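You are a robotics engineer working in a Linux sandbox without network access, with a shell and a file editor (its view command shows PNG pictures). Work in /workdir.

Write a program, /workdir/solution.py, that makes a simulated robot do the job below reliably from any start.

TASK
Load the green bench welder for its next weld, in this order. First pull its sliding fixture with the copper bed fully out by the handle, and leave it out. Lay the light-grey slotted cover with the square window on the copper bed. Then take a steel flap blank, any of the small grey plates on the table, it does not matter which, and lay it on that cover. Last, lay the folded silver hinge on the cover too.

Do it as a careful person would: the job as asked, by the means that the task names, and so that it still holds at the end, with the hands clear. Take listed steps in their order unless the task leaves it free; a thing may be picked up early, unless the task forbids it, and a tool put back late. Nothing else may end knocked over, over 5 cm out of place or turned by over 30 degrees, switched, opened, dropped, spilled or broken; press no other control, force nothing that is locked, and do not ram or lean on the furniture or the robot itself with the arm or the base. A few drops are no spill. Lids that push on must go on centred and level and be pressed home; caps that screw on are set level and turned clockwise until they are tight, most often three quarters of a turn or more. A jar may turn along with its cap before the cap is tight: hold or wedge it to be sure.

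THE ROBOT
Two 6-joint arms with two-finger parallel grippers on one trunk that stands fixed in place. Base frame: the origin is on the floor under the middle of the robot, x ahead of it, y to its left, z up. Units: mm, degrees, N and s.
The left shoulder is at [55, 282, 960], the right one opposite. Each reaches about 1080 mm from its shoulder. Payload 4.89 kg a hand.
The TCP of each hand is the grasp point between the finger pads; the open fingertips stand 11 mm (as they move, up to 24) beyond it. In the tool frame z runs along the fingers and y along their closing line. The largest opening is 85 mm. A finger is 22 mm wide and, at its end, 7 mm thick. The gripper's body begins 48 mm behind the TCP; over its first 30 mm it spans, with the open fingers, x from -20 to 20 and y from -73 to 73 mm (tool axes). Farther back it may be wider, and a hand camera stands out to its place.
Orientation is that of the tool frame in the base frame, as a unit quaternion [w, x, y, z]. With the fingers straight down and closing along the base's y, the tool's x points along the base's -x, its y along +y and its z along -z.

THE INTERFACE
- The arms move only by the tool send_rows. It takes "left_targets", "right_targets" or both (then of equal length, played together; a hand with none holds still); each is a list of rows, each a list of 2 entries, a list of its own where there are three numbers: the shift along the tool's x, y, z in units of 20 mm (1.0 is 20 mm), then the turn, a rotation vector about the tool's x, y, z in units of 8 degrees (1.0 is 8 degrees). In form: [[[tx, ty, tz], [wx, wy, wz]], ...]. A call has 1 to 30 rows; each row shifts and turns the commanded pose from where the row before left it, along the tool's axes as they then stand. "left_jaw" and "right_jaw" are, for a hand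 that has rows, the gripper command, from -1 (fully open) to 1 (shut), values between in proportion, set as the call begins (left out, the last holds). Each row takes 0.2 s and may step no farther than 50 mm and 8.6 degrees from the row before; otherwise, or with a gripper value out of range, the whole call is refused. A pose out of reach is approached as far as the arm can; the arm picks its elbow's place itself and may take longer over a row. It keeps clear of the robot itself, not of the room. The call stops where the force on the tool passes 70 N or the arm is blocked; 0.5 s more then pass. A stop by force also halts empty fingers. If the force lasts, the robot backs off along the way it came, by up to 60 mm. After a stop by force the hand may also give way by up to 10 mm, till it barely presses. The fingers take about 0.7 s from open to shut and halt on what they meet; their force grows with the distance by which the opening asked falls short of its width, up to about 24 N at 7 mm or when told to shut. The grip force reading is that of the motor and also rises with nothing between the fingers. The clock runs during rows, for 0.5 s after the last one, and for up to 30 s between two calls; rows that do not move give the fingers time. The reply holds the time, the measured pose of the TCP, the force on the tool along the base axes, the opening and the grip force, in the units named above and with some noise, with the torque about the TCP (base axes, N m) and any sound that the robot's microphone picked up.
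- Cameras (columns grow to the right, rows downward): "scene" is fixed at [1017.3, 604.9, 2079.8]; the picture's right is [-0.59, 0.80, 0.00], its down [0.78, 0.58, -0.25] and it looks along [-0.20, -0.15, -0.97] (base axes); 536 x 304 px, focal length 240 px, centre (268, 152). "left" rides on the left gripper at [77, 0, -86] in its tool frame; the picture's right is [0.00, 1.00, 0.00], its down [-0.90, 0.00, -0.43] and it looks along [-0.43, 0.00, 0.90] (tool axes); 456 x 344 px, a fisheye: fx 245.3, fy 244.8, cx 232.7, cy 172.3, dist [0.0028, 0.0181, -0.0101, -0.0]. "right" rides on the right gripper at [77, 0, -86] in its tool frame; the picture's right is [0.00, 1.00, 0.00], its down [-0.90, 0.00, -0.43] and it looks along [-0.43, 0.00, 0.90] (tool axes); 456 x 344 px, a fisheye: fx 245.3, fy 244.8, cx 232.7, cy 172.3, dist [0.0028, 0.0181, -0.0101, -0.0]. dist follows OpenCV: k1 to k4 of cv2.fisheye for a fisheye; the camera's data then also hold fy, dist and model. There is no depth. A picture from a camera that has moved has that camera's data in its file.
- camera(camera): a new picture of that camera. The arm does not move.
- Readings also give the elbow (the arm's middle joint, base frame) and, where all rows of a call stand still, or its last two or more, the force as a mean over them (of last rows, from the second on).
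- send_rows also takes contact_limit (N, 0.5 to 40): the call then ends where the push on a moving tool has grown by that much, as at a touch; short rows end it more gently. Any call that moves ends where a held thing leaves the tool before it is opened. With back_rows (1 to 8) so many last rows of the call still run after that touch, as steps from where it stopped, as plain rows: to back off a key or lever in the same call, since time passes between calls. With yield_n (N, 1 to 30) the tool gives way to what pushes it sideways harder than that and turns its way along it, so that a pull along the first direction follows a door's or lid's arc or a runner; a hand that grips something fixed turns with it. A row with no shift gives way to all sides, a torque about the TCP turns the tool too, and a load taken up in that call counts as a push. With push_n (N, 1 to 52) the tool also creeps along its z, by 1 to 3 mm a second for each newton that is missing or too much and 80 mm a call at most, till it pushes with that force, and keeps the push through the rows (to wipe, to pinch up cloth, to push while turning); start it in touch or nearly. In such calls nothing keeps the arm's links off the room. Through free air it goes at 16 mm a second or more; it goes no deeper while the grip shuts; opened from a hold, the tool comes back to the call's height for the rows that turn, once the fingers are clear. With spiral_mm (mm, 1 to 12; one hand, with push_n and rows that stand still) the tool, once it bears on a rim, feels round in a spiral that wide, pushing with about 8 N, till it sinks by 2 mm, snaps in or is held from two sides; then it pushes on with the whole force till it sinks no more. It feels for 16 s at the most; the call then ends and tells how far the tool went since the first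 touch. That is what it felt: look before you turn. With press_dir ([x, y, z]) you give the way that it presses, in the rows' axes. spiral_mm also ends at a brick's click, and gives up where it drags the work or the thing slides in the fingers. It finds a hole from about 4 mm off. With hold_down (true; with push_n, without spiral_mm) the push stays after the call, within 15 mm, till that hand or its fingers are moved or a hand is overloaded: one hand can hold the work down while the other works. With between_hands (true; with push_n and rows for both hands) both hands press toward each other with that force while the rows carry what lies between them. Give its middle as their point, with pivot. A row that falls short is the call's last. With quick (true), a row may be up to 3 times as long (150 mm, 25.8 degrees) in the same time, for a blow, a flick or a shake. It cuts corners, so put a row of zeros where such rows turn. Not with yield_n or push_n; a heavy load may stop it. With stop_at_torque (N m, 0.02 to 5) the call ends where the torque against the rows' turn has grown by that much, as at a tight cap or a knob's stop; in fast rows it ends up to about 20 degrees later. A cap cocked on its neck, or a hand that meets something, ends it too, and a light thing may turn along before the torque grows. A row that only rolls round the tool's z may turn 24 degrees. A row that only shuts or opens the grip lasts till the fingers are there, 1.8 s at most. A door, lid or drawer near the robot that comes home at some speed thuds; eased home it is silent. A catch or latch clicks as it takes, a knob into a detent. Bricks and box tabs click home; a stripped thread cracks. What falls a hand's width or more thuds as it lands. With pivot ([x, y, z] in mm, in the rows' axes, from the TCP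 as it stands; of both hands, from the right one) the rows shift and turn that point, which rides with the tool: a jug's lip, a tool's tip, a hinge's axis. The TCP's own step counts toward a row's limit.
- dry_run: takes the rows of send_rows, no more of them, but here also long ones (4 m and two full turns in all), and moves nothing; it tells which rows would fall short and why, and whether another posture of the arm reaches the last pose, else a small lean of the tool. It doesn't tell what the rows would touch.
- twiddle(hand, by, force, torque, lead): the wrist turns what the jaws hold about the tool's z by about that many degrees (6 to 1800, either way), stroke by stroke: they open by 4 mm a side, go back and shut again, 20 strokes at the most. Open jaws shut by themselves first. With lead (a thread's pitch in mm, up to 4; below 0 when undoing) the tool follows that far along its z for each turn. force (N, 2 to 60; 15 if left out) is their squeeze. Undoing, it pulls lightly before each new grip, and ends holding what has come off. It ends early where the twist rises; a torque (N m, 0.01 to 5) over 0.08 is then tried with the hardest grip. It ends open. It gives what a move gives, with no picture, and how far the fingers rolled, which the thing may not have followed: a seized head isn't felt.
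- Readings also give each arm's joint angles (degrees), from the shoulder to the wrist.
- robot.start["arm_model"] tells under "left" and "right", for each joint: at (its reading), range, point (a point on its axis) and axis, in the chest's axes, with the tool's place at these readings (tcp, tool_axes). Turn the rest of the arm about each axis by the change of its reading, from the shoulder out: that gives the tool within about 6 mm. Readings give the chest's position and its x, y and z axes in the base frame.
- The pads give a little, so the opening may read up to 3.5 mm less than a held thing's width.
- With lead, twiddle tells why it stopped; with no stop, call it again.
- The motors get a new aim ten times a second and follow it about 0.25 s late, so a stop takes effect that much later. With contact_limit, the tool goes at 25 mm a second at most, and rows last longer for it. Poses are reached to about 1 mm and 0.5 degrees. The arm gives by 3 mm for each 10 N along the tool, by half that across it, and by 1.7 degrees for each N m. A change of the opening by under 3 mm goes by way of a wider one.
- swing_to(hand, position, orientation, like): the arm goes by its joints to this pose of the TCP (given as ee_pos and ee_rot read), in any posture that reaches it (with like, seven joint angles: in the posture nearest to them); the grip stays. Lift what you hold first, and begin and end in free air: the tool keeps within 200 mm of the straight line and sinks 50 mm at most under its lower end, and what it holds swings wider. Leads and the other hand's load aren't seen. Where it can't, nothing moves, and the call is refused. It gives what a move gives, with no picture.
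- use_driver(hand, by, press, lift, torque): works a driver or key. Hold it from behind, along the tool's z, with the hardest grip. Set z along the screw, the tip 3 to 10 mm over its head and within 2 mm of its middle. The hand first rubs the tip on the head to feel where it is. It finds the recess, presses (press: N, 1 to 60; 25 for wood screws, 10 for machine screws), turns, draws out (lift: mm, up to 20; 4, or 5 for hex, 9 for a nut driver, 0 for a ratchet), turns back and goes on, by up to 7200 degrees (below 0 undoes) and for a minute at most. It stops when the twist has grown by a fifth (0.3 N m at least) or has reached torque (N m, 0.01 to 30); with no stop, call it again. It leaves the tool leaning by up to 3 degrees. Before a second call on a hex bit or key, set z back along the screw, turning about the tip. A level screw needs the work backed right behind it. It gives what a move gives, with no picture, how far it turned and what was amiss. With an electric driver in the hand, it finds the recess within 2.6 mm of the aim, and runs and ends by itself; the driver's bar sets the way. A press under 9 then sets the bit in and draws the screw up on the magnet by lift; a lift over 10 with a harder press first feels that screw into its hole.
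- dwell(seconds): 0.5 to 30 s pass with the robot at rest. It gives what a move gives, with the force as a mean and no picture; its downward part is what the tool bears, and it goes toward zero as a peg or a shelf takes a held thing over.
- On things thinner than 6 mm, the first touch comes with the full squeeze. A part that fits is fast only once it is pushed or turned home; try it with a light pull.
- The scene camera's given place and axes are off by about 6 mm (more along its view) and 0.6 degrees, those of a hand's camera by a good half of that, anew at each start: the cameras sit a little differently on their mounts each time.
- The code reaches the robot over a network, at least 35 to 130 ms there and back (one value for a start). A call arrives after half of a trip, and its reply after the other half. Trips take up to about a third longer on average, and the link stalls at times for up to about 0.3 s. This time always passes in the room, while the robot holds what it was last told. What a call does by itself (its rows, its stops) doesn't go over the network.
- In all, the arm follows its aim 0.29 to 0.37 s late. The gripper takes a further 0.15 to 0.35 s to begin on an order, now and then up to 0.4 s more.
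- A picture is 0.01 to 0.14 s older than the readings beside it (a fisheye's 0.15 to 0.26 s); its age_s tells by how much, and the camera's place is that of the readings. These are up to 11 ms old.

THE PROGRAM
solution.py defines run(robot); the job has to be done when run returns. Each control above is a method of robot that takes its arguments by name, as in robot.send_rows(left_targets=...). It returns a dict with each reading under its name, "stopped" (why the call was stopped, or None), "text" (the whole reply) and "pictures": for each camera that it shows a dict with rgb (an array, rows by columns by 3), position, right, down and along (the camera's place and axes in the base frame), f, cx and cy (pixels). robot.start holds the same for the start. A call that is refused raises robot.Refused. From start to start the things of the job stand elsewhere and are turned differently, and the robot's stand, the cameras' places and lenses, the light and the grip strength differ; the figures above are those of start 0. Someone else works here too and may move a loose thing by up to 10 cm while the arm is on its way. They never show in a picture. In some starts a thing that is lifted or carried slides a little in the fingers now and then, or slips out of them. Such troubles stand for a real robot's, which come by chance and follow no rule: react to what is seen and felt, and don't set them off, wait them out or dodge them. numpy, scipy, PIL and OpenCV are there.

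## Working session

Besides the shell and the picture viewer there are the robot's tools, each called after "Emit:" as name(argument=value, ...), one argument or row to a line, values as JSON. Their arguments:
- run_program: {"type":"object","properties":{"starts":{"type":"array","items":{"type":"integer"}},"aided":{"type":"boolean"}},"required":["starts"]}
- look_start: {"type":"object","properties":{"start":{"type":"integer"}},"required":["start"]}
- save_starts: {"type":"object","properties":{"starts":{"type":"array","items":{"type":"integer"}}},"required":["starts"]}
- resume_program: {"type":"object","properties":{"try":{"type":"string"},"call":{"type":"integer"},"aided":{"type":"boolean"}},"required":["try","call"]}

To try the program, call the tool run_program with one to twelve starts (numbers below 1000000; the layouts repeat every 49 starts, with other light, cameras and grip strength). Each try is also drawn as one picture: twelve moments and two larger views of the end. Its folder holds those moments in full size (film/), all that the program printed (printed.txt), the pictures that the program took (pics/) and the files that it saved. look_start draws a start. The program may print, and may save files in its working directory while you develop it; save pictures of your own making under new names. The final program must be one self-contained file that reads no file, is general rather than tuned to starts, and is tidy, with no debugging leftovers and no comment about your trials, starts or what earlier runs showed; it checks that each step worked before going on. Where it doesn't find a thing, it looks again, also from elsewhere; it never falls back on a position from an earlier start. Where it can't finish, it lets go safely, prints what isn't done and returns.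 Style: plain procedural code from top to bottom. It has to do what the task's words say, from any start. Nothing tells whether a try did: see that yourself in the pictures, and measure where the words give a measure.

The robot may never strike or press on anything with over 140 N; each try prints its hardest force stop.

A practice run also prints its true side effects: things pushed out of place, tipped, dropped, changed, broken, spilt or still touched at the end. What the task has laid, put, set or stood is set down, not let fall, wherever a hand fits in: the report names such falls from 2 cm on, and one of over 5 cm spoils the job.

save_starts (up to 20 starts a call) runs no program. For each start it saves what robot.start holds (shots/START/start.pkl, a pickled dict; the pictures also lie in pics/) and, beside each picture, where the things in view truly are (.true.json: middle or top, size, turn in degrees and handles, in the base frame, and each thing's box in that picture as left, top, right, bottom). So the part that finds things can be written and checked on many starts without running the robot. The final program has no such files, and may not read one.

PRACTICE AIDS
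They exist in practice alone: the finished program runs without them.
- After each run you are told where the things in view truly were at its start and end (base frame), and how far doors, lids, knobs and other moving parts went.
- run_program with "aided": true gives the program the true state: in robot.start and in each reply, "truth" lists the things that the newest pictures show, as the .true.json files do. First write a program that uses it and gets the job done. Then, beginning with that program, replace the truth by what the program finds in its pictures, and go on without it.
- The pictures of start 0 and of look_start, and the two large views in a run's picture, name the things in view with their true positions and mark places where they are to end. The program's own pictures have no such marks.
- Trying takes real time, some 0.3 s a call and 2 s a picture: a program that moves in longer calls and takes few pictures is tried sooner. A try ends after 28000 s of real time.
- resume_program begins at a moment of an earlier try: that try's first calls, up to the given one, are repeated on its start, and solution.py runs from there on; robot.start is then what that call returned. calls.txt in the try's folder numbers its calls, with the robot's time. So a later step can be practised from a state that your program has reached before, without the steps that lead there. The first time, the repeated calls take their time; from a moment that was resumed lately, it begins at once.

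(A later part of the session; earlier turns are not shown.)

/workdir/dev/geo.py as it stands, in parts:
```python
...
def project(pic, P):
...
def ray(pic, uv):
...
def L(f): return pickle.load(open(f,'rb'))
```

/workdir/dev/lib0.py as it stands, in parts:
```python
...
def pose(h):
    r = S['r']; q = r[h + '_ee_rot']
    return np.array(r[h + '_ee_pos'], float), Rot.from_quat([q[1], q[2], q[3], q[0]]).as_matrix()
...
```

View /workdir/dev/a.png

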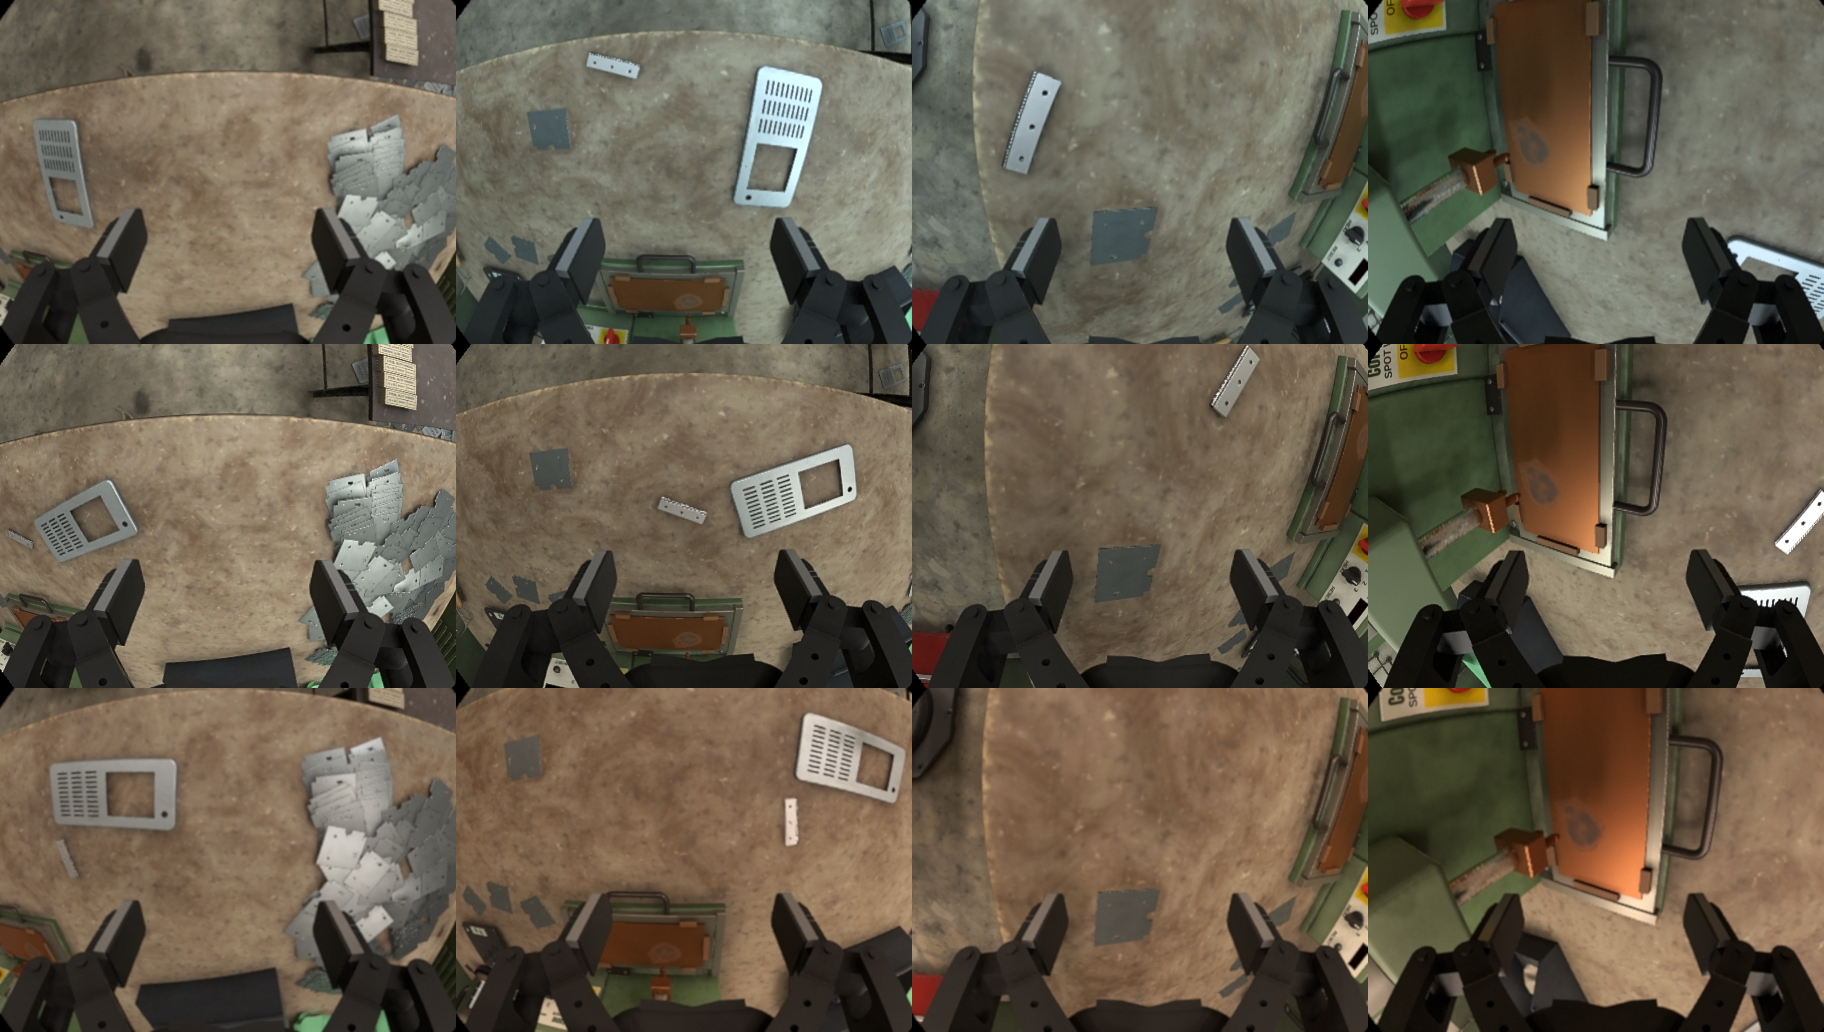

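```bash
cd /workdir; cat > dev/t4.py <<'E'
import sys,time; sys.path.insert(0,'dev')
from geo import *
from scipy.optimize import least_squares
from scipy.spatial.transform import Rotation as Rot
np.set_printoptions(precision=2,suppress=True,linewidth=170)
def corr(pic,x,pose=None):
    q=dict(pic); A=np.array([pic['right'],pic['down'],pic['along']]).T; p=pic['position']
    if pose is not None:
        p=pose[0]+pose[1]@[77,0,-86]; a=np.radians(25.5)
        A=pose[1]@np.array([[0,1,0],[-np.cos(a),0,-np.sin(a)],[-np.sin(a),0,np.cos(a)]]).T
    u,s,vt=np.linalg.svd(A); A=u@vt
    q['position']=p+A@x[:3]; B=A@Rot.from_rotvec(np.radians(x[3:6])).as_matrix()
    q['right'],q['down'],q['along']=B.T
    if len(x)>7:
        q['f']=pic['f']*(1+x[7]/100); q['fy']=pic['fy']*(1+x[7]/100)
    if len(x)>8: q['cx']=pic['cx']+x[8]; q['cy']=pic['cy']+x[9]
    return q
def hit(pic,uv,z):
    d=ray(pic,uv); return pic['position']+d*((z-pic['position'][2])/d[...,2:3])
def matches(pics,C,z,reach):
    res=0.8; g=np.arange(-150,150,res); X,Y=np.meshgrid(g,g); P=np.stack([C[0]+X,C[1]+Y,X*0+z],-1)
    ims=[];oks=[]
    for p in pics:
        uv=project(p,P).astype(np.float32)
        gr=np.log(p['rgb'].astype(np.float32).mean(2)+10)
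        im=cv2.remap(gr,uv[...,0],uv[...,1],cv2.INTER_CUBIC)
        ims.append(np.clip(cv2.GaussianBlur(im,(0,0),1.2)-cv2.GaussianBlur(im,(0,0),6),-.06,.06))
        oks.append((uv[...,0]>12)&(uv[...,0]<444)&(uv[...,1]>5)&((uv[...,1]<190)|((uv[...,1]<290)&(abs(uv[...,0]-232)<65))))
    out=[];h=20;r=int(reach/res)
    for i in range(len(pics)):
      for j in range(i+1,len(pics)):
        for v in range(h+r,len(g)-h-r,25):
          for u in range(h+r,len(g)-h-r,25):
            if not(oks[i][v-h:v+h+1,u-h:u+h+1].all() and oks[j][v-h:v+h+1,u-h:u+h+1].all()): continue
            m=cv2.matchTemplate(ims[j][v-h-r:v+h+r+1,u-h-r:u+h+r+1],ims[i][v-h:v+h+1,u-h:u+h+1],cv2.TM_CCOEFF_NORMED)
            _,b,_,(a,c)=cv2.minMaxLoc(m)
            if b<0.6 or min(a,c)==0 or max(a,c)==2*r: continue
            du=0.5*(m[c,a-1]-m[c,a+1])/(m[c,a-1]-2*b+m[c,a+1]); dv=0.5*(m[c-1,a]-m[c+1,a])/(m[c-1,a]-2*b+m[c+1,a])
            out.append((i,j,*project(pics[i],P[v,u]),*project(pics[j],P[v,u]+[(a+du-r)*res,(c+dv-r)*res,0])))
    return np.array(out)
def calib(D,C,n=7,usepose=False,verbose=False):
    x=np.zeros(n); x[6]=750
    for reach in (16,4):
        mk=lambda x:[corr(a['pic'],x,a['pose'] if usepose else None) for a in D]
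        M=matches(mk(x),C,x[6],reach)
        def f(x):
            ps=mk(x); a=np.zeros((len(M),3)); b=a.copy()
            for k,p in enumerate(ps):
                s=M[:,0]==k; a[s]=hit(p,M[s,2:4],x[6]); s=M[:,1]==k; b[s]=hit(p,M[s,4:6],x[6])
            return (a-b)[:,:2].ravel()
        x=least_squares(f,x,loss='soft_l1',f_scale=0.5).x
        x=least_squares(f,x,loss='cauchy',f_scale=0.4).x
    e=np.linalg.norm(f(x).reshape(-1,2),axis=1)
    return x,len(M),np.median(e),(e<1).mean()
if __name__=='__main__':
  for s in (0,3,5,6,9,11,13,15,16,17,26,27):
    d=L(f'runs/009_start{s}/data.pkl'); D=[a for a in d['D'] if a['name'][0]=='k']
    H=np.array(d['T']['welding shuttle']['handles'][0]); C=[H[0]-230,H[1]-50]
    for n,up in ((7,False),(7,True),(10,False)):
        x,m,e,fr=calib(D,C,n,up); print(s,n,up,x,m,'%.2f %.2f'%(e,fr))
E
time python3 dev/t4.py
```

```text
0 7 False [  3.02   1.7   -7.32  -0.2   -0.23   0.14 751.12] 1276 0.24 0.88
0 7 True [  2.13  -5.44  22.95  -0.14   0.11  -0.33 750.4 ] 1022 0.34 0.89
0 10 False [  2.96   1.64  -8.32  -0.21  -0.33   0.15 751.09   0.65  -0.43   0.15] 1265 0.23 0.87
3 7 False [  0.34  -5.69  18.47  -0.15   0.22   0.26 751.  ] 1030 0.22 0.94
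3 7 True [  0.09  -1.63   2.7   -0.12   0.4   -0.09 750.02] 1201 0.21 0.93
3 10 False [  0.21  -5.18  15.48  -0.35   0.03   0.23 750.93   0.98  -0.96   1.21] 1061 0.21 0.94
5 7 False [ -0.37  -3.87   5.48  -0.19   0.02  -0.55 750.75] 1193 0.27 0.99
5 7 True [  0.05  -1.59  -2.77  -0.13  -0.17  -0.19 750.07] 1270 0.26 0.99
5 10 False [ -0.48  -3.71   4.74  -0.37  -0.22  -0.56 750.72   0.41  -1.14   1.01] 1193 0.26 0.99
6 7 False [  2.56   1.2    3.67   0.21   0.2    0.46 751.19] 1179 0.27 0.88
6 7 True [  2.3    1.16   4.27   0.22   0.32   0.19 749.88] 1170 0.21 0.89
6 10 False [  2.51   1.19   3.58   0.23   0.1    0.46 751.19   0.04  -0.46  -0.08] 1181 0.27 0.88
9 7 False [ -1.63   5.07  -0.64  -0.15   0.12   0.42 751.32] 1210 0.20 0.87
9 7 True [ -1.54   3.58   5.04  -0.15   0.11   0.45 750.12] 1156 0.31 0.86
9 10 False [ -1.68   5.21  -1.58  -0.24   0.1    0.42 751.28   0.48  -0.15   0.58] 1215 0.21 0.87
11 7 False [ -3.9    1.99  -2.68  -0.33   0.14   0.5  750.67] 1219 0.23 0.95
11 7 True [ -3.67   0.83   2.64  -0.31   0.08   0.62 750.15] 1180 0.23 0.95
11 10 False [ -3.87   2.03  -3.36  -0.31   0.28   0.51 750.64   0.34   0.61   0.  ] 1217 0.23 0.95
13 7 False [  2.84 -10.31  49.61  -0.02  -0.14   0.09 750.94] 890 0.22 0.99
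13 7 True [  2.57  -8.42  42.99  -0.07   0.03  -0.01 750.04] 901 0.31 0.97
13 10 False [  2.8  -11.08  51.78  -0.16  -0.03   0.08 750.85   0.91   0.53   0.91] 876 0.21 0.98
15 7 False [ -1.5   -3.1    6.9   -0.35  -0.06  -0.09 750.7 ] 1162 0.30 0.80
15 7 True [ -1.25  -2.96   8.78  -0.24  -0.18   0.11 750.31] 1139 0.42 0.80
15 10 False [ -1.59  -3.19   5.14  -0.15  -0.19  -0.08 750.66   0.62  -0.63  -1.01] 1163 0.29 0.80
16 7 False [ -0.4   -2.18  17.21  -0.28  -0.33  -0.04 750.95] 1099 0.23 0.99
16 7 True [  0.04   8.9  -26.06  -0.36  -0.53   0.4  749.99] 1351 0.34 0.99
16 10 False [ -0.48  -1.47  14.19  -0.23  -0.49  -0.05 750.95   0.12  -0.77  -0.23] 1110 0.23 0.99
17 7 False [  2.93  -3.42  12.91  -0.02   0.65   0.08 750.75] 1149 0.19 0.99
17 7 True [  3.41  -0.54  -0.38  -0.15   0.57   0.22 749.64] 1233 0.24 0.99
17 10 False [  2.89  -3.32  12.67  -0.1    0.59   0.07 750.74   0.08  -0.31   0.41] 1151 0.19 0.99
26 7 False [ -3.24  -1.73   5.3   -0.12   0.22   0.27 750.87] 1170 0.23 0.93
26 7 True [ -3.67  -0.45   1.68  -0.13   0.33   0.12 750.4 ] 1202 0.17 0.94
26 10 False [ -3.19  -1.57   5.36  -0.27   0.35   0.29 750.87  -0.04   0.62   0.8 ] 1170 0.23 0.93
27 7 False [  1.31   1.19   5.29  -0.01  -0.03   0.17 750.76] 1157 0.26 0.92
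27 7 True [  1.27   3.69  -4.8   -0.03  -0.04   0.36 749.59] 1261 0.28 0.92
27 10 False [  1.19   1.25   4.41  -0.09  -0.31   0.16 750.72   0.45  -1.32   0.45] 1169 0.27 0.92
real	1m10.784s
user	1m41.149s
sys	0m1.875s
```

```bash
cd /workdir; cat > dev/t5.py <<'E'
import sys; sys.path.insert(0,'dev')
from t4 import *
for s in (0,3,5,6,9,11,13,15,16,17,26,27):
    d=L(f'runs/009_start{s}/data.pkl'); D=[a for a in d['D'] if a['name'][0]=='k' or a['name'] in('s1','s3','flap','hinge')]
    H=np.array(d['T']['welding shuttle']['handles'][0]); C=[H[0]-230,H[1]-80]
    for n,up in ((7,False),(7,True),(8,False),(8,True)):
        x,m,e,fr=calib(D,C,n,up); print(s,n,up,x,m,'%.2f %.2f'%(e,fr))
d=L(f'runs/009_start0/data.pkl')
for a in d['D']:
    p,R=a['pose']; c=a['pic']
    print(a['name'],R.T@(c['position']-p),R.T@c['along']*1000,R.T@c['right']*1000, a['q'])
E
time python3 dev/t5.py
```

```text
0 7 False [  2.51   0.85  -3.17  -0.18  -0.06  -0.01 751.4 ] 3631 0.33 0.88
0 7 True [  2.71   0.63  -2.36  -0.15  -0.11   0.03 750.02] 3642 0.40 0.86
0 8 False [  2.45   0.9   -3.49  -0.17  -0.05  -0.02 751.38   0.11] 3630 0.32 0.88
0 8 True [  2.8    0.54  -1.86  -0.17  -0.14   0.03 750.06  -0.17] 3641 0.39 0.86
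3 7 False [  0.14  -2.37   4.87  -0.14   0.31   0.14 750.93] 3440 0.25 0.90
3 7 True [  0.17  -2.13   4.74  -0.12   0.31   0.13 749.96] 3436 0.31 0.90
3 8 False [  0.15  -2.38   5.    -0.14   0.31   0.14 750.94  -0.05] 3440 0.25 0.90
3 8 True [  0.17  -2.12   4.65  -0.12   0.31   0.13 749.95   0.03] 3436 0.31 0.90
5 7 False [ -0.26  -2.37  -0.54  -0.17  -0.11  -0.17 750.79] 3046 0.27 0.98
5 7 True [  0.13  -2.37  -0.79  -0.22  -0.16  -0.27 750.12] 3047 0.28 0.98
5 8 False [ -0.28  -2.35  -0.67  -0.16  -0.1   -0.17 750.79   0.05] 3047 0.27 0.98
5 8 True [ -0.    -2.26  -1.41  -0.19  -0.13  -0.27 750.07   0.24] 3048 0.25 0.99
6 7 False [  2.92   3.02  -3.14   0.23   0.16   0.35 751.11] 3743 0.31 0.86
6 7 True [  2.72   2.86  -3.1    0.17   0.17   0.41 749.95] 3728 0.34 0.86
6 8 False [  2.84   2.85  -2.43   0.2    0.18   0.35 751.12  -0.23] 3735 0.29 0.86
6 8 True [  2.65   2.68  -2.34   0.13   0.19   0.41 749.98  -0.26] 3732 0.32 0.86
9 7 False [ -1.81   3.82   3.36  -0.17   0.25   0.18 751.13] 3402 0.31 0.88
9 7 True [ -1.84   3.9    3.61  -0.15   0.23   0.29 749.93] 3412 0.34 0.88
9 8 False [ -1.8    3.72   3.85  -0.19   0.24   0.18 751.14  -0.17] 3406 0.30 0.88
9 8 True [ -1.84   3.89   3.65  -0.15   0.23   0.29 749.93  -0.02] 3413 0.34 0.88
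11 7 False [ -4.67   1.76  -2.25  -0.36   0.43   0.21 750.69] 3178 0.30 0.93
11 7 True [ -4.3    2.43  -2.57  -0.27   0.34   0.22 750.31] 3181 0.27 0.93
11 8 False [ -4.66   1.73  -1.94  -0.37   0.43   0.21 750.71  -0.11] 3178 0.30 0.93
11 8 True [ -4.31   2.43  -2.67  -0.27   0.35   0.22 750.3    0.03] 3191 0.27 0.93
13 7 False [  2.27   2.93  -0.08  -0.     0.24   0.11 751.  ] 3426 0.25 0.93
13 7 True [  2.93   3.27  -0.14   0.02   0.11  -0.04 750.02] 3448 0.28 0.93
13 8 False [  2.29   2.88   0.18  -0.01   0.23   0.11 751.02  -0.1 ] 3426 0.24 0.93
13 8 True [  2.95   3.24   0.07   0.01   0.1   -0.04 750.04  -0.08] 3447 0.28 0.93
15 7 False [ -1.73  -2.33   3.67  -0.35   0.04  -0.21 750.79] 3575 0.37 0.82
15 7 True [ -1.67  -1.56   3.14  -0.26   0.02  -0.22 750.43] 3575 0.40 0.81
15 8 False [ -1.73  -2.34   3.73  -0.36   0.03  -0.21 750.79  -0.02] 3575 0.37 0.82
15 8 True [ -1.69  -1.53   2.96  -0.25   0.03  -0.22 750.41   0.07] 3575 0.40 0.81
16 7 False [ -0.61   2.71  -1.66  -0.29  -0.36   0.23 751.07] 2990 0.28 0.98
16 7 True [ -0.35   2.76  -1.41  -0.28  -0.35   0.15 749.87] 2997 0.36 0.98
16 8 False [ -0.68   2.53  -0.95  -0.33  -0.34   0.24 751.1   -0.25] 2988 0.24 0.98
16 8 True [ -0.4    2.58  -0.75  -0.33  -0.34   0.16 749.9   -0.23] 2997 0.33 0.97
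17 7 False [  3.32  -2.07   7.18  -0.03   0.55   0.17 750.65] 3024 0.26 0.99
17 7 True [  3.01  -2.24   6.89  -0.12   0.66   0.15 749.55] 3043 0.27 0.98
17 8 False [  3.32  -2.07   7.15  -0.03   0.55   0.17 750.65   0.01] 3023 0.26 0.99
17 8 True [  3.02  -2.27   7.06  -0.13   0.66   0.15 749.57  -0.07] 3037 0.26 0.98
26 7 False [ -3.77  -1.32   4.66  -0.08   0.46  -0.09 751.06] 2948 0.27 0.91
26 7 True [ -3.63  -1.07   4.26  -0.11   0.37  -0.04 750.33] 2971 0.22 0.92
26 8 False [ -3.75  -1.42   5.    -0.1    0.46  -0.09 751.08  -0.13] 2949 0.25 0.91
26 8 True [ -3.6   -1.16   4.58  -0.14   0.36  -0.04 750.34  -0.12] 2972 0.21 0.92
27 7 False [  0.98   2.21   1.5    0.02   0.01   0.35 750.72] 3543 0.29 0.91
27 7 True [  1.27   2.31   1.54   0.02  -0.01   0.27 749.74] 3533 0.35 0.91
27 8 False [  1.     2.1    1.99  -0.01   0.01   0.36 750.74  -0.17] 3545 0.27 0.92
27 8 True [  1.3    2.2    1.96  -0.    -0.02   0.27 749.76  -0.15] 3539 0.34 0.91
s0 [ 76.1  -0.4 -85.5] [-430.2   -1.6  902.7] [  -0.6 1000.     1.5] [-14.8, 20.5, 0.0, 85.4, 105.8, 90.0, -14.8]
s1 [ 76.4   0.1 -86.9] [-430.3   -1.6  902.7] [  -0.7 1000.     1.4] [2.9, 23.1, 0.0, 81.7, 104.8, 90.0, 3.0]
s2 [ 76.4  -0.4 -85.5] [-429.9   -1.9  902.8] [  -0.8 1000.     1.7] [7.4, 24.9, 0.0, 78.6, 103.6, 90.0, 7.4]
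s3 [ 76.6  -0.3 -86.8] [-430.2   -1.7  902.8] [  -0.9 1000.     1.3] [21.7, 49.0, 0.0, 38.6, 87.6, 90.0, 21.7]
k0 [ 76.3  -0.2 -86.7] [-430.1   -1.6  902.8] [  -0.8 1000.     1.5] [18.8, 47.8, 0.0, 63.3, 111.1, 90.0, 18.8]
k1 [ 76.66   0.46 -86.52] [-431.48   -0.56  902.11] [  -0.78 1000.06    0.32] [17.2, 41.7, 0.0, 74.1, 116.0, 90.0, 97.0]
k2 [ 76.58   0.87 -86.56] [-432.75    0.34  901.6 ] [  -0.13 1000.08   -0.42] [20.9, 34.0, 0.0, 98.2, 152.5, 97.8, 99.8]
k3 [ 76.1   -0.28 -86.77] [-428.99   -0.82  903.36] [  -0.1  1000.02    0.79] [23.1, 37.4, 0.0, 90.0, 147.8, 98.2, 11.6]
k4 [ 76.52  -0.52 -87.04] [-428.58   -0.87  903.57] [ -0.84 999.96   0.53] [12.4, 38.5, 0.0, 83.4, 127.4, 68.6, -86.4]
k5 [ 77.1   -0.06 -86.82] [-429.78   -0.74  903.02] [ -1.55 999.96   0.18] [22.4, 45.4, 0.0, 67.0, 112.2, 90.0, -77.7]
n0 [ 76.86  -0.58 -86.56] [-429.25   -0.75  903.13] [  -0.22 1000.02    0.63] [20.0, 81.3, 0.0, 1.9, 112.5, 94.7, -71.4]
n1 [ 76.81  -0.82 -86.45] [-428.83    0.43  903.45] [  0.07 999.99  -0.3 ] [19.9, 80.8, 0.0, 2.8, 112.8, 95.0, -67.9]
flap [ 76.4   -0.48 -86.8 ] [-430.2    -1.14  902.7 ] [   0.7 1000.     1.5] [9.2, 42.2, 0.0, 77.3, 119.6, 89.9, 9.3]
hinge [ 76.53  -0.26 -86.94] [-427.95   -1.01  903.83] [ -0.98 999.97   0.6 ] [20.2, 37.0, 0.0, 89.2, 136.3, 89.9, 0.1]
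cover [ 75.8  -0.3 -85.8] [-430.3   -1.8  902.6] [  -0.5 1000.     1.8] [-14.7, 34.5, 0.0, 80.4, 114.9, 90.0, -14.8]
real	3m27.710s
user	4m23.898s
sys	0m4.010s
```

```bash
cd /workdir; ls; ls dev runs; cat dev/lib0.py dev/geo.py dev/kin.py
```

```text
dev
pics
runs
shots
solution.py
start0
dev:
a.png
b.png
e1.py
e2.py
e3.py
e4.py
e5.py
e6.py
geo.py
kin.py
lib0.py
m_right.png
m_scene.png
mont.py
sc0.png
sc1.png
sheet.py
t1.py
t2.py
t3.py
t4.py
t5.py
tab.py

runs:
002_start1
004_start0
005_start0
006_start19
007_start19
008_start7
009_start0
009_start11
009_start13
009_start15
009_start16
009_start17
009_start26
009_start27
009_start3
009_start5
009_start6
009_start9
import numpy as np, cv2, pickle
from scipy.spatial.transform import Rotation as Rot
np.set_printoptions(precision=2, suppress=True, linewidth=160)
S = {}
DOWN = np.diag([-1.0, 1.0, -1.0])
def rz(a): return Rot.from_euler('z', a, degrees=True).as_matrix()
def ry(a): return Rot.from_euler('y', a, degrees=True).as_matrix()
def rx(a): return Rot.from_euler('x', a, degrees=True).as_matrix()
def ori(yaw, tilt=0.0, head=0.0):
    """fingers down, rolled by yaw, then leaned so that the tips point toward heading head"""
    return rz(head) @ ry(-tilt) @ rz(-head) @ rz(yaw) @ DOWN
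def quat(R):
    q = Rot.from_matrix(R).as_quat(); return [float(q[3]), float(q[0]), float(q[1]), float(q[2])]
def pose(h):
    r = S['r']; q = r[h + '_ee_rot']
    return np.array(r[h + '_ee_pos'], float), Rot.from_quat([q[1], q[2], q[3], q[0]]).as_matrix()
def rows_to(p0, R0, p1, R1, step=40.0, turn=8.0):
    w = Rot.from_matrix(R0.T @ R1).as_rotvec()
    n = int(max(1, np.ceil(np.linalg.norm(p1 - p0) / step), np.ceil(np.degrees(np.linalg.norm(w)) / turn)))
    out = []
    for i in range(n):
        R = R0 @ Rot.from_rotvec(w * i / n).as_matrix()
        out.append([(R.T @ (p1 - p0) / n / 20).tolist(), (np.degrees(w) / n / 8).tolist()])
    return out
def send(h, rows, jaw=None, **kw):
    a = {h + '_targets': rows}
    if jaw is not None: a[h + '_jaw'] = float(jaw)
    S['r'] = S['robot'].send_rows(**a, **kw)
    return S['r']
def rep(h, tag=''):
    r = S['r']; p, R = pose(h)
    print(tag, 't', r['time_s'], 'p', p, 'z', R[:, 2], 'y', R[:, 1], 'F', r[h + '_force'], 'T', r[h + '_wrist_torque'], 'w', r[h + '_grip_width'], 'g', r[h + '_grasp_force'], 'q', r[h + '_joint angles'], 'stop', r['stopped'])
def move(h, p=None, R=None, jaw=None, step=40.0, **kw):
    p0, R0 = pose(h)
    p = p0 if p is None else np.array(p, float); R = R0 if R is None else R
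    rows = rows_to(p0, R0, p, R, step)
    for i in range(0, len(rows), 30):
        r = send(h, rows[i:i + 30], jaw, **kw)
        if r['stopped']: break
    rep(h, 'move %s err %.1f' % (p, np.linalg.norm(pose(h)[0] - p)))
    return r
def grip(h, width, n=1, **kw):
    r = send(h, [[[0, 0, 0], [0, 0, 0]]] * n, 1 - 2 * width / 85.0, **kw); rep(h, 'grip %s' % width); return r
def snap(cam, name):
    r = S['robot'].camera(camera=cam)
    p = r['pictures'][cam]
    pickle.dump({'pic': p, 'reply': {k: v for k, v in r.items() if k != 'pictures'}, 'last': {k: v for k, v in S['r'].items() if k != 'pictures'}}, open(name + '.pkl', 'wb'))
    cv2.imwrite('my_' + name + '.png', p['rgb'][..., ::-1])
    return p
def thing(name, r=None):
    t = (r or S['r'])['truth']
    if isinstance(t, dict): t = t['things']
    return [a for a in t if a['name'] == name]
def begin(robot):
    S['robot'] = robot; S['r'] = robot.start
def tip(w): return np.sqrt(57**2-(w/2-6)**2)-32.8
def low(R,w):
    """height of the TCP over the lowest fingertip corner"""
    return tip(w)*(-R[2,2])+11*abs(R[2,0])+(w/2+6.5)*abs(R[2,1])
def truth(cam='scene'):
    r=S['robot'].camera(camera=cam)
    return r
def show(name,cams=('scene',),near=None):
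    for c in cams:
        for t in thing(name,truth(c)):
            if name=='steel flap blank' and t['centre'][1]>500: continue
            print('   TRUE',t); return t
    print('   TRUE none')
def fine(h,p,R,n=4):
    for i in range(n):
        move(h,p,R)
        if np.linalg.norm(pose(h)[0]-p)<0.6: break
import numpy as np, cv2, pickle
def project(pic, P):
    d = np.asarray(P, float) - pic['position']
    x, y, z = d @ pic['right'], d @ pic['down'], d @ pic['along']
    if pic.get('model') == 'fisheye':
        r = np.hypot(x, y) + 1e-9
        t = np.arctan2(r, z); k = pic['dist']
        s = t * (1 + k[0] * t**2 + k[1] * t**4 + k[2] * t**6 + k[3] * t**8) / r
        return np.stack([pic['cx'] + pic['f'] * x * s, pic['cy'] + pic['fy'] * y * s], -1)
    return np.stack([pic['cx'] + pic['f'] * x / z, pic['cy'] + pic['f'] * y / z], -1)
def ray(pic, uv):
    uv=np.asarray(uv,float)
    x=(uv[...,0]-pic['cx'])/pic['f']; y=(uv[...,1]-pic['cy'])/pic.get('fy',pic['f'])
    if pic.get('model')=='fisheye':
        rd=np.hypot(x,y)+1e-9; t=rd.copy(); k=pic['dist']
        for _ in range(20): t=rd/(1 + k[0] * t**2 + k[1] * t**4 + k[2] * t**6 + k[3] * t**8)
        x,y,z=x/rd*np.sin(t),y/rd*np.sin(t),np.cos(t)
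    else: z=np.ones_like(x)
    d=x[...,None]*pic['right']+y[...,None]*pic['down']+z[...,None]*pic['along']
    return d/np.linalg.norm(d,axis=-1,keepdims=True)
def rect(pic, c, z, half, res=0.25, yaw=0, grid=10):
    """image: columns along local x, rows along local -y"""
    xs=np.arange(-half[0],half[0],res); ys=-np.arange(-half[1],half[1],res)
    X,Y=np.meshgrid(xs,ys); ca,sa=np.cos(np.radians(yaw)),np.sin(np.radians(yaw))
    P=np.stack([c[0]+ca*X-sa*Y,c[1]+sa*X+ca*Y,X*0+z],-1)
    uv=project(pic,P).astype(np.float32)
    im=cv2.remap(pic['rgb'][...,::-1].copy(),uv[...,0],uv[...,1],cv2.INTER_CUBIC)
    if grid:
        ov=im.copy()
        for g in range(-300,301,grid):
            u=int(round((g+half[0])/res)); v=int(round((half[1]-g)/res))
            cv2.line(ov,(u,0),(u,im.shape[0]),(255,255,0),1); cv2.line(ov,(0,v),(im.shape[1],v),(255,255,0),1)
        im=cv2.addWeighted(im,0.8,ov,0.2,0)
        for g in range(-300,301,2*grid):
            u=int(round((g+half[0])/res)); v=int(round((half[1]-g)/res))
            cv2.putText(im,str(g),(u+1,10),0,0.35,(0,255,255),1); cv2.putText(im,str(g),(0,v-1),0,0.35,(0,255,255),1)
    return im
def L(f): return pickle.load(open(f,'rb'))
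import numpy as np,pickle
from scipy.spatial.transform import Rotation as Rot
def fk(model,q):
    R=np.eye(3); t=np.zeros(3); axes=[];pts=[]
    for a,p,d in zip(np.array(model['axis']),np.array(model['point']),np.radians(np.array(q)-model['at'])):
        axes.append(R@a); pts.append(R@p+t)
        Q=Rot.from_rotvec(a*d).as_matrix()
        t=R@(p-Q@p)+t; R=R@Q
    return R@model['tcp']+t+[0,0,960], R@np.array(model['tool_axes']).T, np.array(axes), np.array(pts)+[0,0,960]
def ik(model,p,R,q=None):
    q=np.array([10,45,0,70,120,90,0.] if q is None else q)
    for it in range(60):
        p0,R0,ax,pt=fk(model,q)
        e=np.r_[p-p0,200*Rot.from_matrix(R@R0.T).as_rotvec()]
        if np.linalg.norm(e)<0.05: return q
        J=np.vstack([np.cross(ax,p0-pt).T,200*ax.T])
        d=np.degrees(J.T@np.linalg.solve(J@J.T+25*np.eye(6),e)); d*=min(1,20/np.abs(d).max())
        q=q+d; q[3]=max(q[3],2)
    return None
```

```bash
cd /workdir; cat dev/t4.py; cat dev/e6.py; cat dev/sheet.py; cat shots/0/*.true.json 2>/dev/null | head -150; ls shots/0 shots/0/pics
```

```text
import sys,time; sys.path.insert(0,'dev')
from geo import *
from scipy.optimize import least_squares
from scipy.spatial.transform import Rotation as Rot
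np.set_printoptions(precision=2,suppress=True,linewidth=170)
def corr(pic,x,pose=None):
    q=dict(pic); A=np.array([pic['right'],pic['down'],pic['along']]).T; p=pic['position']
    if pose is not None:
        p=pose[0]+pose[1]@[77,0,-86]; a=np.radians(25.5)
        A=pose[1]@np.array([[0,1,0],[-np.cos(a),0,-np.sin(a)],[-np.sin(a),0,np.cos(a)]]).T
    u,s,vt=np.linalg.svd(A); A=u@vt
    q['position']=p+A@x[:3]; B=A@Rot.from_rotvec(np.radians(x[3:6])).as_matrix()
    q['right'],q['down'],q['along']=B.T
    if len(x)>7:
        q['f']=pic['f']*(1+x[7]/100); q['fy']=pic['fy']*(1+x[7]/100)
    if len(x)>8: q['cx']=pic['cx']+x[8]; q['cy']=pic['cy']+x[9]
    return q
def hit(pic,uv,z):
    d=ray(pic,uv); return pic['position']+d*((z-pic['position'][2])/d[...,2:3])
def matches(pics,C,z,reach):
    res=0.8; g=np.arange(-150,150,res); X,Y=np.meshgrid(g,g); P=np.stack([C[0]+X,C[1]+Y,X*0+z],-1)
    ims=[];oks=[]
    for p in pics:
        uv=project(p,P).astype(np.float32)
        gr=np.log(p['rgb'].astype(np.float32).mean(2)+10)
        im=cv2.remap(gr,uv[...,0],uv[...,1],cv2.INTER_CUBIC)
        ims.append(np.clip(cv2.GaussianBlur(im,(0,0),1.2)-cv2.GaussianBlur(im,(0,0),6),-.06,.06))
        oks.append((uv[...,0]>12)&(uv[...,0]<444)&(uv[...,1]>5)&((uv[...,1]<190)|((uv[...,1]<290)&(abs(uv[...,0]-232)<65))))
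    out=[];h=20;r=int(reach/res)
    for i in range(len(pics)):
      for j in range(i+1,len(pics)):
        for v in range(h+r,len(g)-h-r,25):
          for u in range(h+r,len(g)-h-r,25):
            if not(oks[i][v-h:v+h+1,u-h:u+h+1].all() and oks[j][v-h:v+h+1,u-h:u+h+1].all()): continue
            m=cv2.matchTemplate(ims[j][v-h-r:v+h+r+1,u-h-r:u+h+r+1],ims[i][v-h:v+h+1,u-h:u+h+1],cv2.TM_CCOEFF_NORMED)
            _,b,_,(a,c)=cv2.minMaxLoc(m)
            if b<0.6 or min(a,c)==0 or max(a,c)==2*r: continue
            du=0.5*(m[c,a-1]-m[c,a+1])/(m[c,a-1]-2*b+m[c,a+1]); dv=0.5*(m[c-1,a]-m[c+1,a])/(m[c-1,a]-2*b+m[c+1,a])
            out.append((i,j,*project(pics[i],P[v,u]),*project(pics[j],P[v,u]+[(a+du-r)*res,(c+dv-r)*res,0])))
    return np.array(out)
def calib(D,C,n=7,usepose=False,verbose=False):
    x=np.zeros(n); x[6]=750
    for reach in (16,4):
        mk=lambda x:[corr(a['pic'],x,a['pose'] if usepose else None) for a in D]
        M=matches(mk(x),C,x[6],reach)
        def f(x):
            ps=mk(x); a=np.zeros((len(M),3)); b=a.copy()
            for k,p in enumerate(ps):
                s=M[:,0]==k; a[s]=hit(p,M[s,2:4],x[6]); s=M[:,1]==k; b[s]=hit(p,M[s,4:6],x[6])
            return (a-b)[:,:2].ravel()
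        x=least_squares(f,x,loss='soft_l1',f_scale=0.5).x
        x=least_squares(f,x,loss='cauchy',f_scale=0.4).x
    e=np.linalg.norm(f(x).reshape(-1,2),axis=1)
    return x,len(M),np.median(e),(e<1).mean()
if __name__=='__main__':
  for s in (0,3,5,6,9,11,13,15,16,17,26,27):
    d=L(f'runs/009_start{s}/data.pkl'); D=[a for a in d['D'] if a['name'][0]=='k']
    H=np.array(d['T']['welding shuttle']['handles'][0]); C=[H[0]-230,H[1]-50]
    for n,up in ((7,False),(7,True),(10,False)):
        x,m,e,fr=calib(D,C,n,up); print(s,n,up,x,m,'%.2f %.2f'%(e,fr))
rep=lambda h,tag='': None
D=[]
def shot(h,name):
    send(h,[[[0,0,0],[0,0,0]]])
    p=S['robot'].camera(camera=h)['pictures'][h]
    D.append(dict(name=name,hand=h,pic=p,pose=pose(h),w=S['r'][h+'_grip_width'],q=S['r'][h+'_joint angles'],stop=S['r']['stopped']))
def view(h,name,c,R,d=115,x=36):
    move(h,np.array(c,float)-R@[x,0,d],R); shot(h,name)
def run(robot):
    begin(robot)
    T={}
    def note(r):
        for t in r['truth']:
            if t['name']=='steel flap blank' and t['centre'][1]>500: continue
            T[t['name']]=t
    note(robot.start)
    move('left',[700,450,1010],ori(0)); shot('left','s0')
    move('right',[700,-250,1010],ori(0)); shot('right','s1')
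    move('left',[700,200,1010],ori(0)); shot('left','s2')
    move('left',[560,520,1010],ori(0))
    move('right',[760,0,1010],ori(0)); shot('right','s3')
    note(robot.camera(camera='scene'))
    H=np.array(T['welding shuttle']['handles'][0])
    h='right'; C=[H[0]-230,H[1]-50,750]
    view(h,'k0',C,ori(0)); view(h,'k1',C,ori(-80,0)); view(h,'k2',C,ori(-80,22,0)); view(h,'k3',C,ori(10,22,0)); view(h,'k4',C,ori(100,22,90));view(h,'k5',C,ori(100,0))
    N=H+[100,0,9]
    view(h,'n0',N,ori(90,30,10),140); view(h,'n1',N,ori(0,22,10),140)
    view(h,'flap',T['steel flap blank']['centre'],ori(0),90)
    if 'butt hinge' in T: view(h,'hinge',T['butt hinge']['centre'],ori(20,10,20),90)
    move(h,[560,-450,950],ori(0))
    view('left','cover',T['slotted vent cover']['centre'],ori(0),150)
    pickle.dump(dict(D=D,T=T),open('data.pkl','wb'))
import cv2,numpy as np,sys,os
out=sys.argv[1]; cols=int(sys.argv[2]); sc=float(sys.argv[3]); fs=sys.argv[4:]
ims=[]
for f in fs:
    im=cv2.imread(f); im=cv2.resize(im,None,fx=sc,fy=sc,interpolation=cv2.INTER_CUBIC if sc>=1 else cv2.INTER_AREA)
    cv2.putText(im,f.split('runs/')[-1][-40:],(5,15),0,0.5,(0,255,255),1); ims.append(im)
H=max(i.shape[0] for i in ims);W=max(i.shape[1] for i in ims)
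ims=[cv2.copyMakeBorder(i,0,H-i.shape[0],0,W-i.shape[1],0) for i in ims]
while len(ims)%cols: ims.append(ims[0]*0)
cv2.imwrite(out,np.vstack([np.hstack(ims[i:i+cols]) for i in range(0,len(ims),cols)]))
shots/0:
pics
start.pkl

shots/0/pics:
000_left.json
000_left.png
000_left.true.json
000_right.json
000_right.png
000_right.true.json
000_scene.json
000_scene.png
000_scene.true.json
```

```bash
cd /workdir; cat shots/0/pics/000_scene.true.json | python3 -c "
import json,sys
d=json.load(sys.stdin)
for t in (d if isinstance(d,list) else d['things']): print(t)
"; ls runs/009_start0 runs/009_start0/pics; python3 dev/sheet.py dev/a.png 4 1 runs/009_start0/pics/*.png
```

```text
{'name': 'welding shuttle', 'centre': [1057.0, 10.0, 778.0], 'handles': [[950.0, 10.0, 777.0]], 'moves': 'slides', 'axis': [-1.0, 0.0, 0.0], 'now': 0.0, 'shut_open': [0.0, 105.0], 'box': [159, 133, 204, 179]}
{'name': 'slotted vent cover', 'centre': [730.0, 466.0, 754.0], 'size': [105.0, 220.0, 8.0], 'yaw': 108.0, 'tilt': 0, 'foot_top_z': [750.0, 758.0], 'box': [264, 137, 292, 177]}
{'name': 'welding nest', 'top': [1060.0, 10.0, 786.0], 'size': [223.0, 108.0], 'yaw': -90.0}
{'name': 'steel flap blank', 'centre': [720.0, -170.0, 751.0], 'size': [66.0, 74.0, 1.0], 'yaw': 0.0, 'tilt': 0, 'foot_top_z': [750.0, 751.0], 'box': [187, 89, 202, 103]}
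{'name': 'butt hinge', 'centre': [666.0, -55.0, 753.0], 'size': [22.0, 75.0, 5.0], 'yaw': 137.0, 'tilt': 0, 'foot_top_z': [750.0, 755.0]}
{'name': 'steel flap blank', 'centre': [1002.0, 934.0, 755.0], 'size': [66.0, 74.0, 1.0], 'yaw': -73.0, 'tilt': 6, 'foot_top_z': [751.0, 760.0]}
{'name': 'steel flap blank', 'centre': [1035.0, 953.0, 755.0], 'size': [66.0, 74.0, 1.0], 'yaw': -57.0, 'tilt': 6, 'foot_top_z': [750.0, 759.0]}
{'name': 'steel flap blank', 'centre': [1066.0, 969.0, 756.0], 'size': [66.0, 74.0, 1.0], 'yaw': -64.0, 'tilt': 5, 'foot_top_z': [752.0, 760.0]}
{'name': 'steel flap blank', 'centre': [1165.0, 915.0, 758.0], 'size': [66.0, 74.0, 1.0], 'yaw': -33.0, 'tilt': 3, 'foot_top_z': [755.0, 761.0], 'box': [294, 270, 310, 286]}
{'name': 'steel flap blank', 'centre': [1123.0, 807.0, 760.0], 'size': [66.0, 74.0, 1.0], 'yaw': -71.0, 'tilt': 8, 'foot_top_z': [753.0, 768.0], 'box': [284, 248, 293, 254]}
{'name': 'steel flap blank', 'centre': [1142.0, 826.0, 761.0], 'size': [66.0, 74.0, 1.0], 'yaw': -66.0, 'tilt': 9, 'foot_top_z': [753.0, 769.0], 'box': [285, 252, 295, 270]}
{'name': 'steel flap blank', 'centre': [1142.0, 741.0, 757.0], 'size': [66.0, 74.0, 1.0], 'yaw': -112.0, 'tilt': 9, 'foot_top_z': [750.0, 763.0]}
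{'name': 'steel flap blank', 'centre': [1146.0, 747.0, 757.0], 'size': [66.0, 74.0, 1.0], 'yaw': -106.0, 'tilt': 9, 'foot_top_z': [750.0, 764.0], 'box': [267, 243, 285, 255]}
{'name': 'steel flap blank', 'centre': [1154.0, 764.0, 759.0], 'size': [66.0, 74.0, 1.0], 'yaw': -107.0, 'tilt': 10, 'foot_top_z': [751.0, 767.0], 'box': [268, 246, 286, 258]}
{'name': 'steel flap blank', 'centre': [1162.0, 780.0, 759.0], 'size': [66.0, 74.0, 1.0], 'yaw': -90.0, 'tilt': 10, 'foot_top_z': [752.0, 766.0], 'box': [270, 249, 289, 262]}
{'name': 'steel flap blank', 'centre': [1173.0, 793.0, 758.0], 'size': [66.0, 74.0, 1.0], 'yaw': -90.0, 'tilt': 10, 'foot_top_z': [751.0, 765.0], 'box': [271, 253, 290, 265]}
runs/009_start0:
calls.txt
data.pkl
film
film.png
pics
printed.txt
solution.py

runs/009_start0/pics:
000_left.json
000_left.png
000_right.json
000_right.png
000_scene.json
000_scene.png
003_left.json
003_left.png
007_right.json
007_right.png
010_left.json
010_left.png
015_right.json
015_right.png
016_scene.json
016_scene.png
019_right.json
019_right.png
023_right.json
023_right.png
026_right.json
026_right.png
030_right.json
030_right.png
033_right.json
033_right.png
037_right.json
037_right.png
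040_right.json
040_right.png
044_right.json
044_right.png
047_right.json
047_right.png
051_right.json
051_right.png
056_left.json
056_left.png
```

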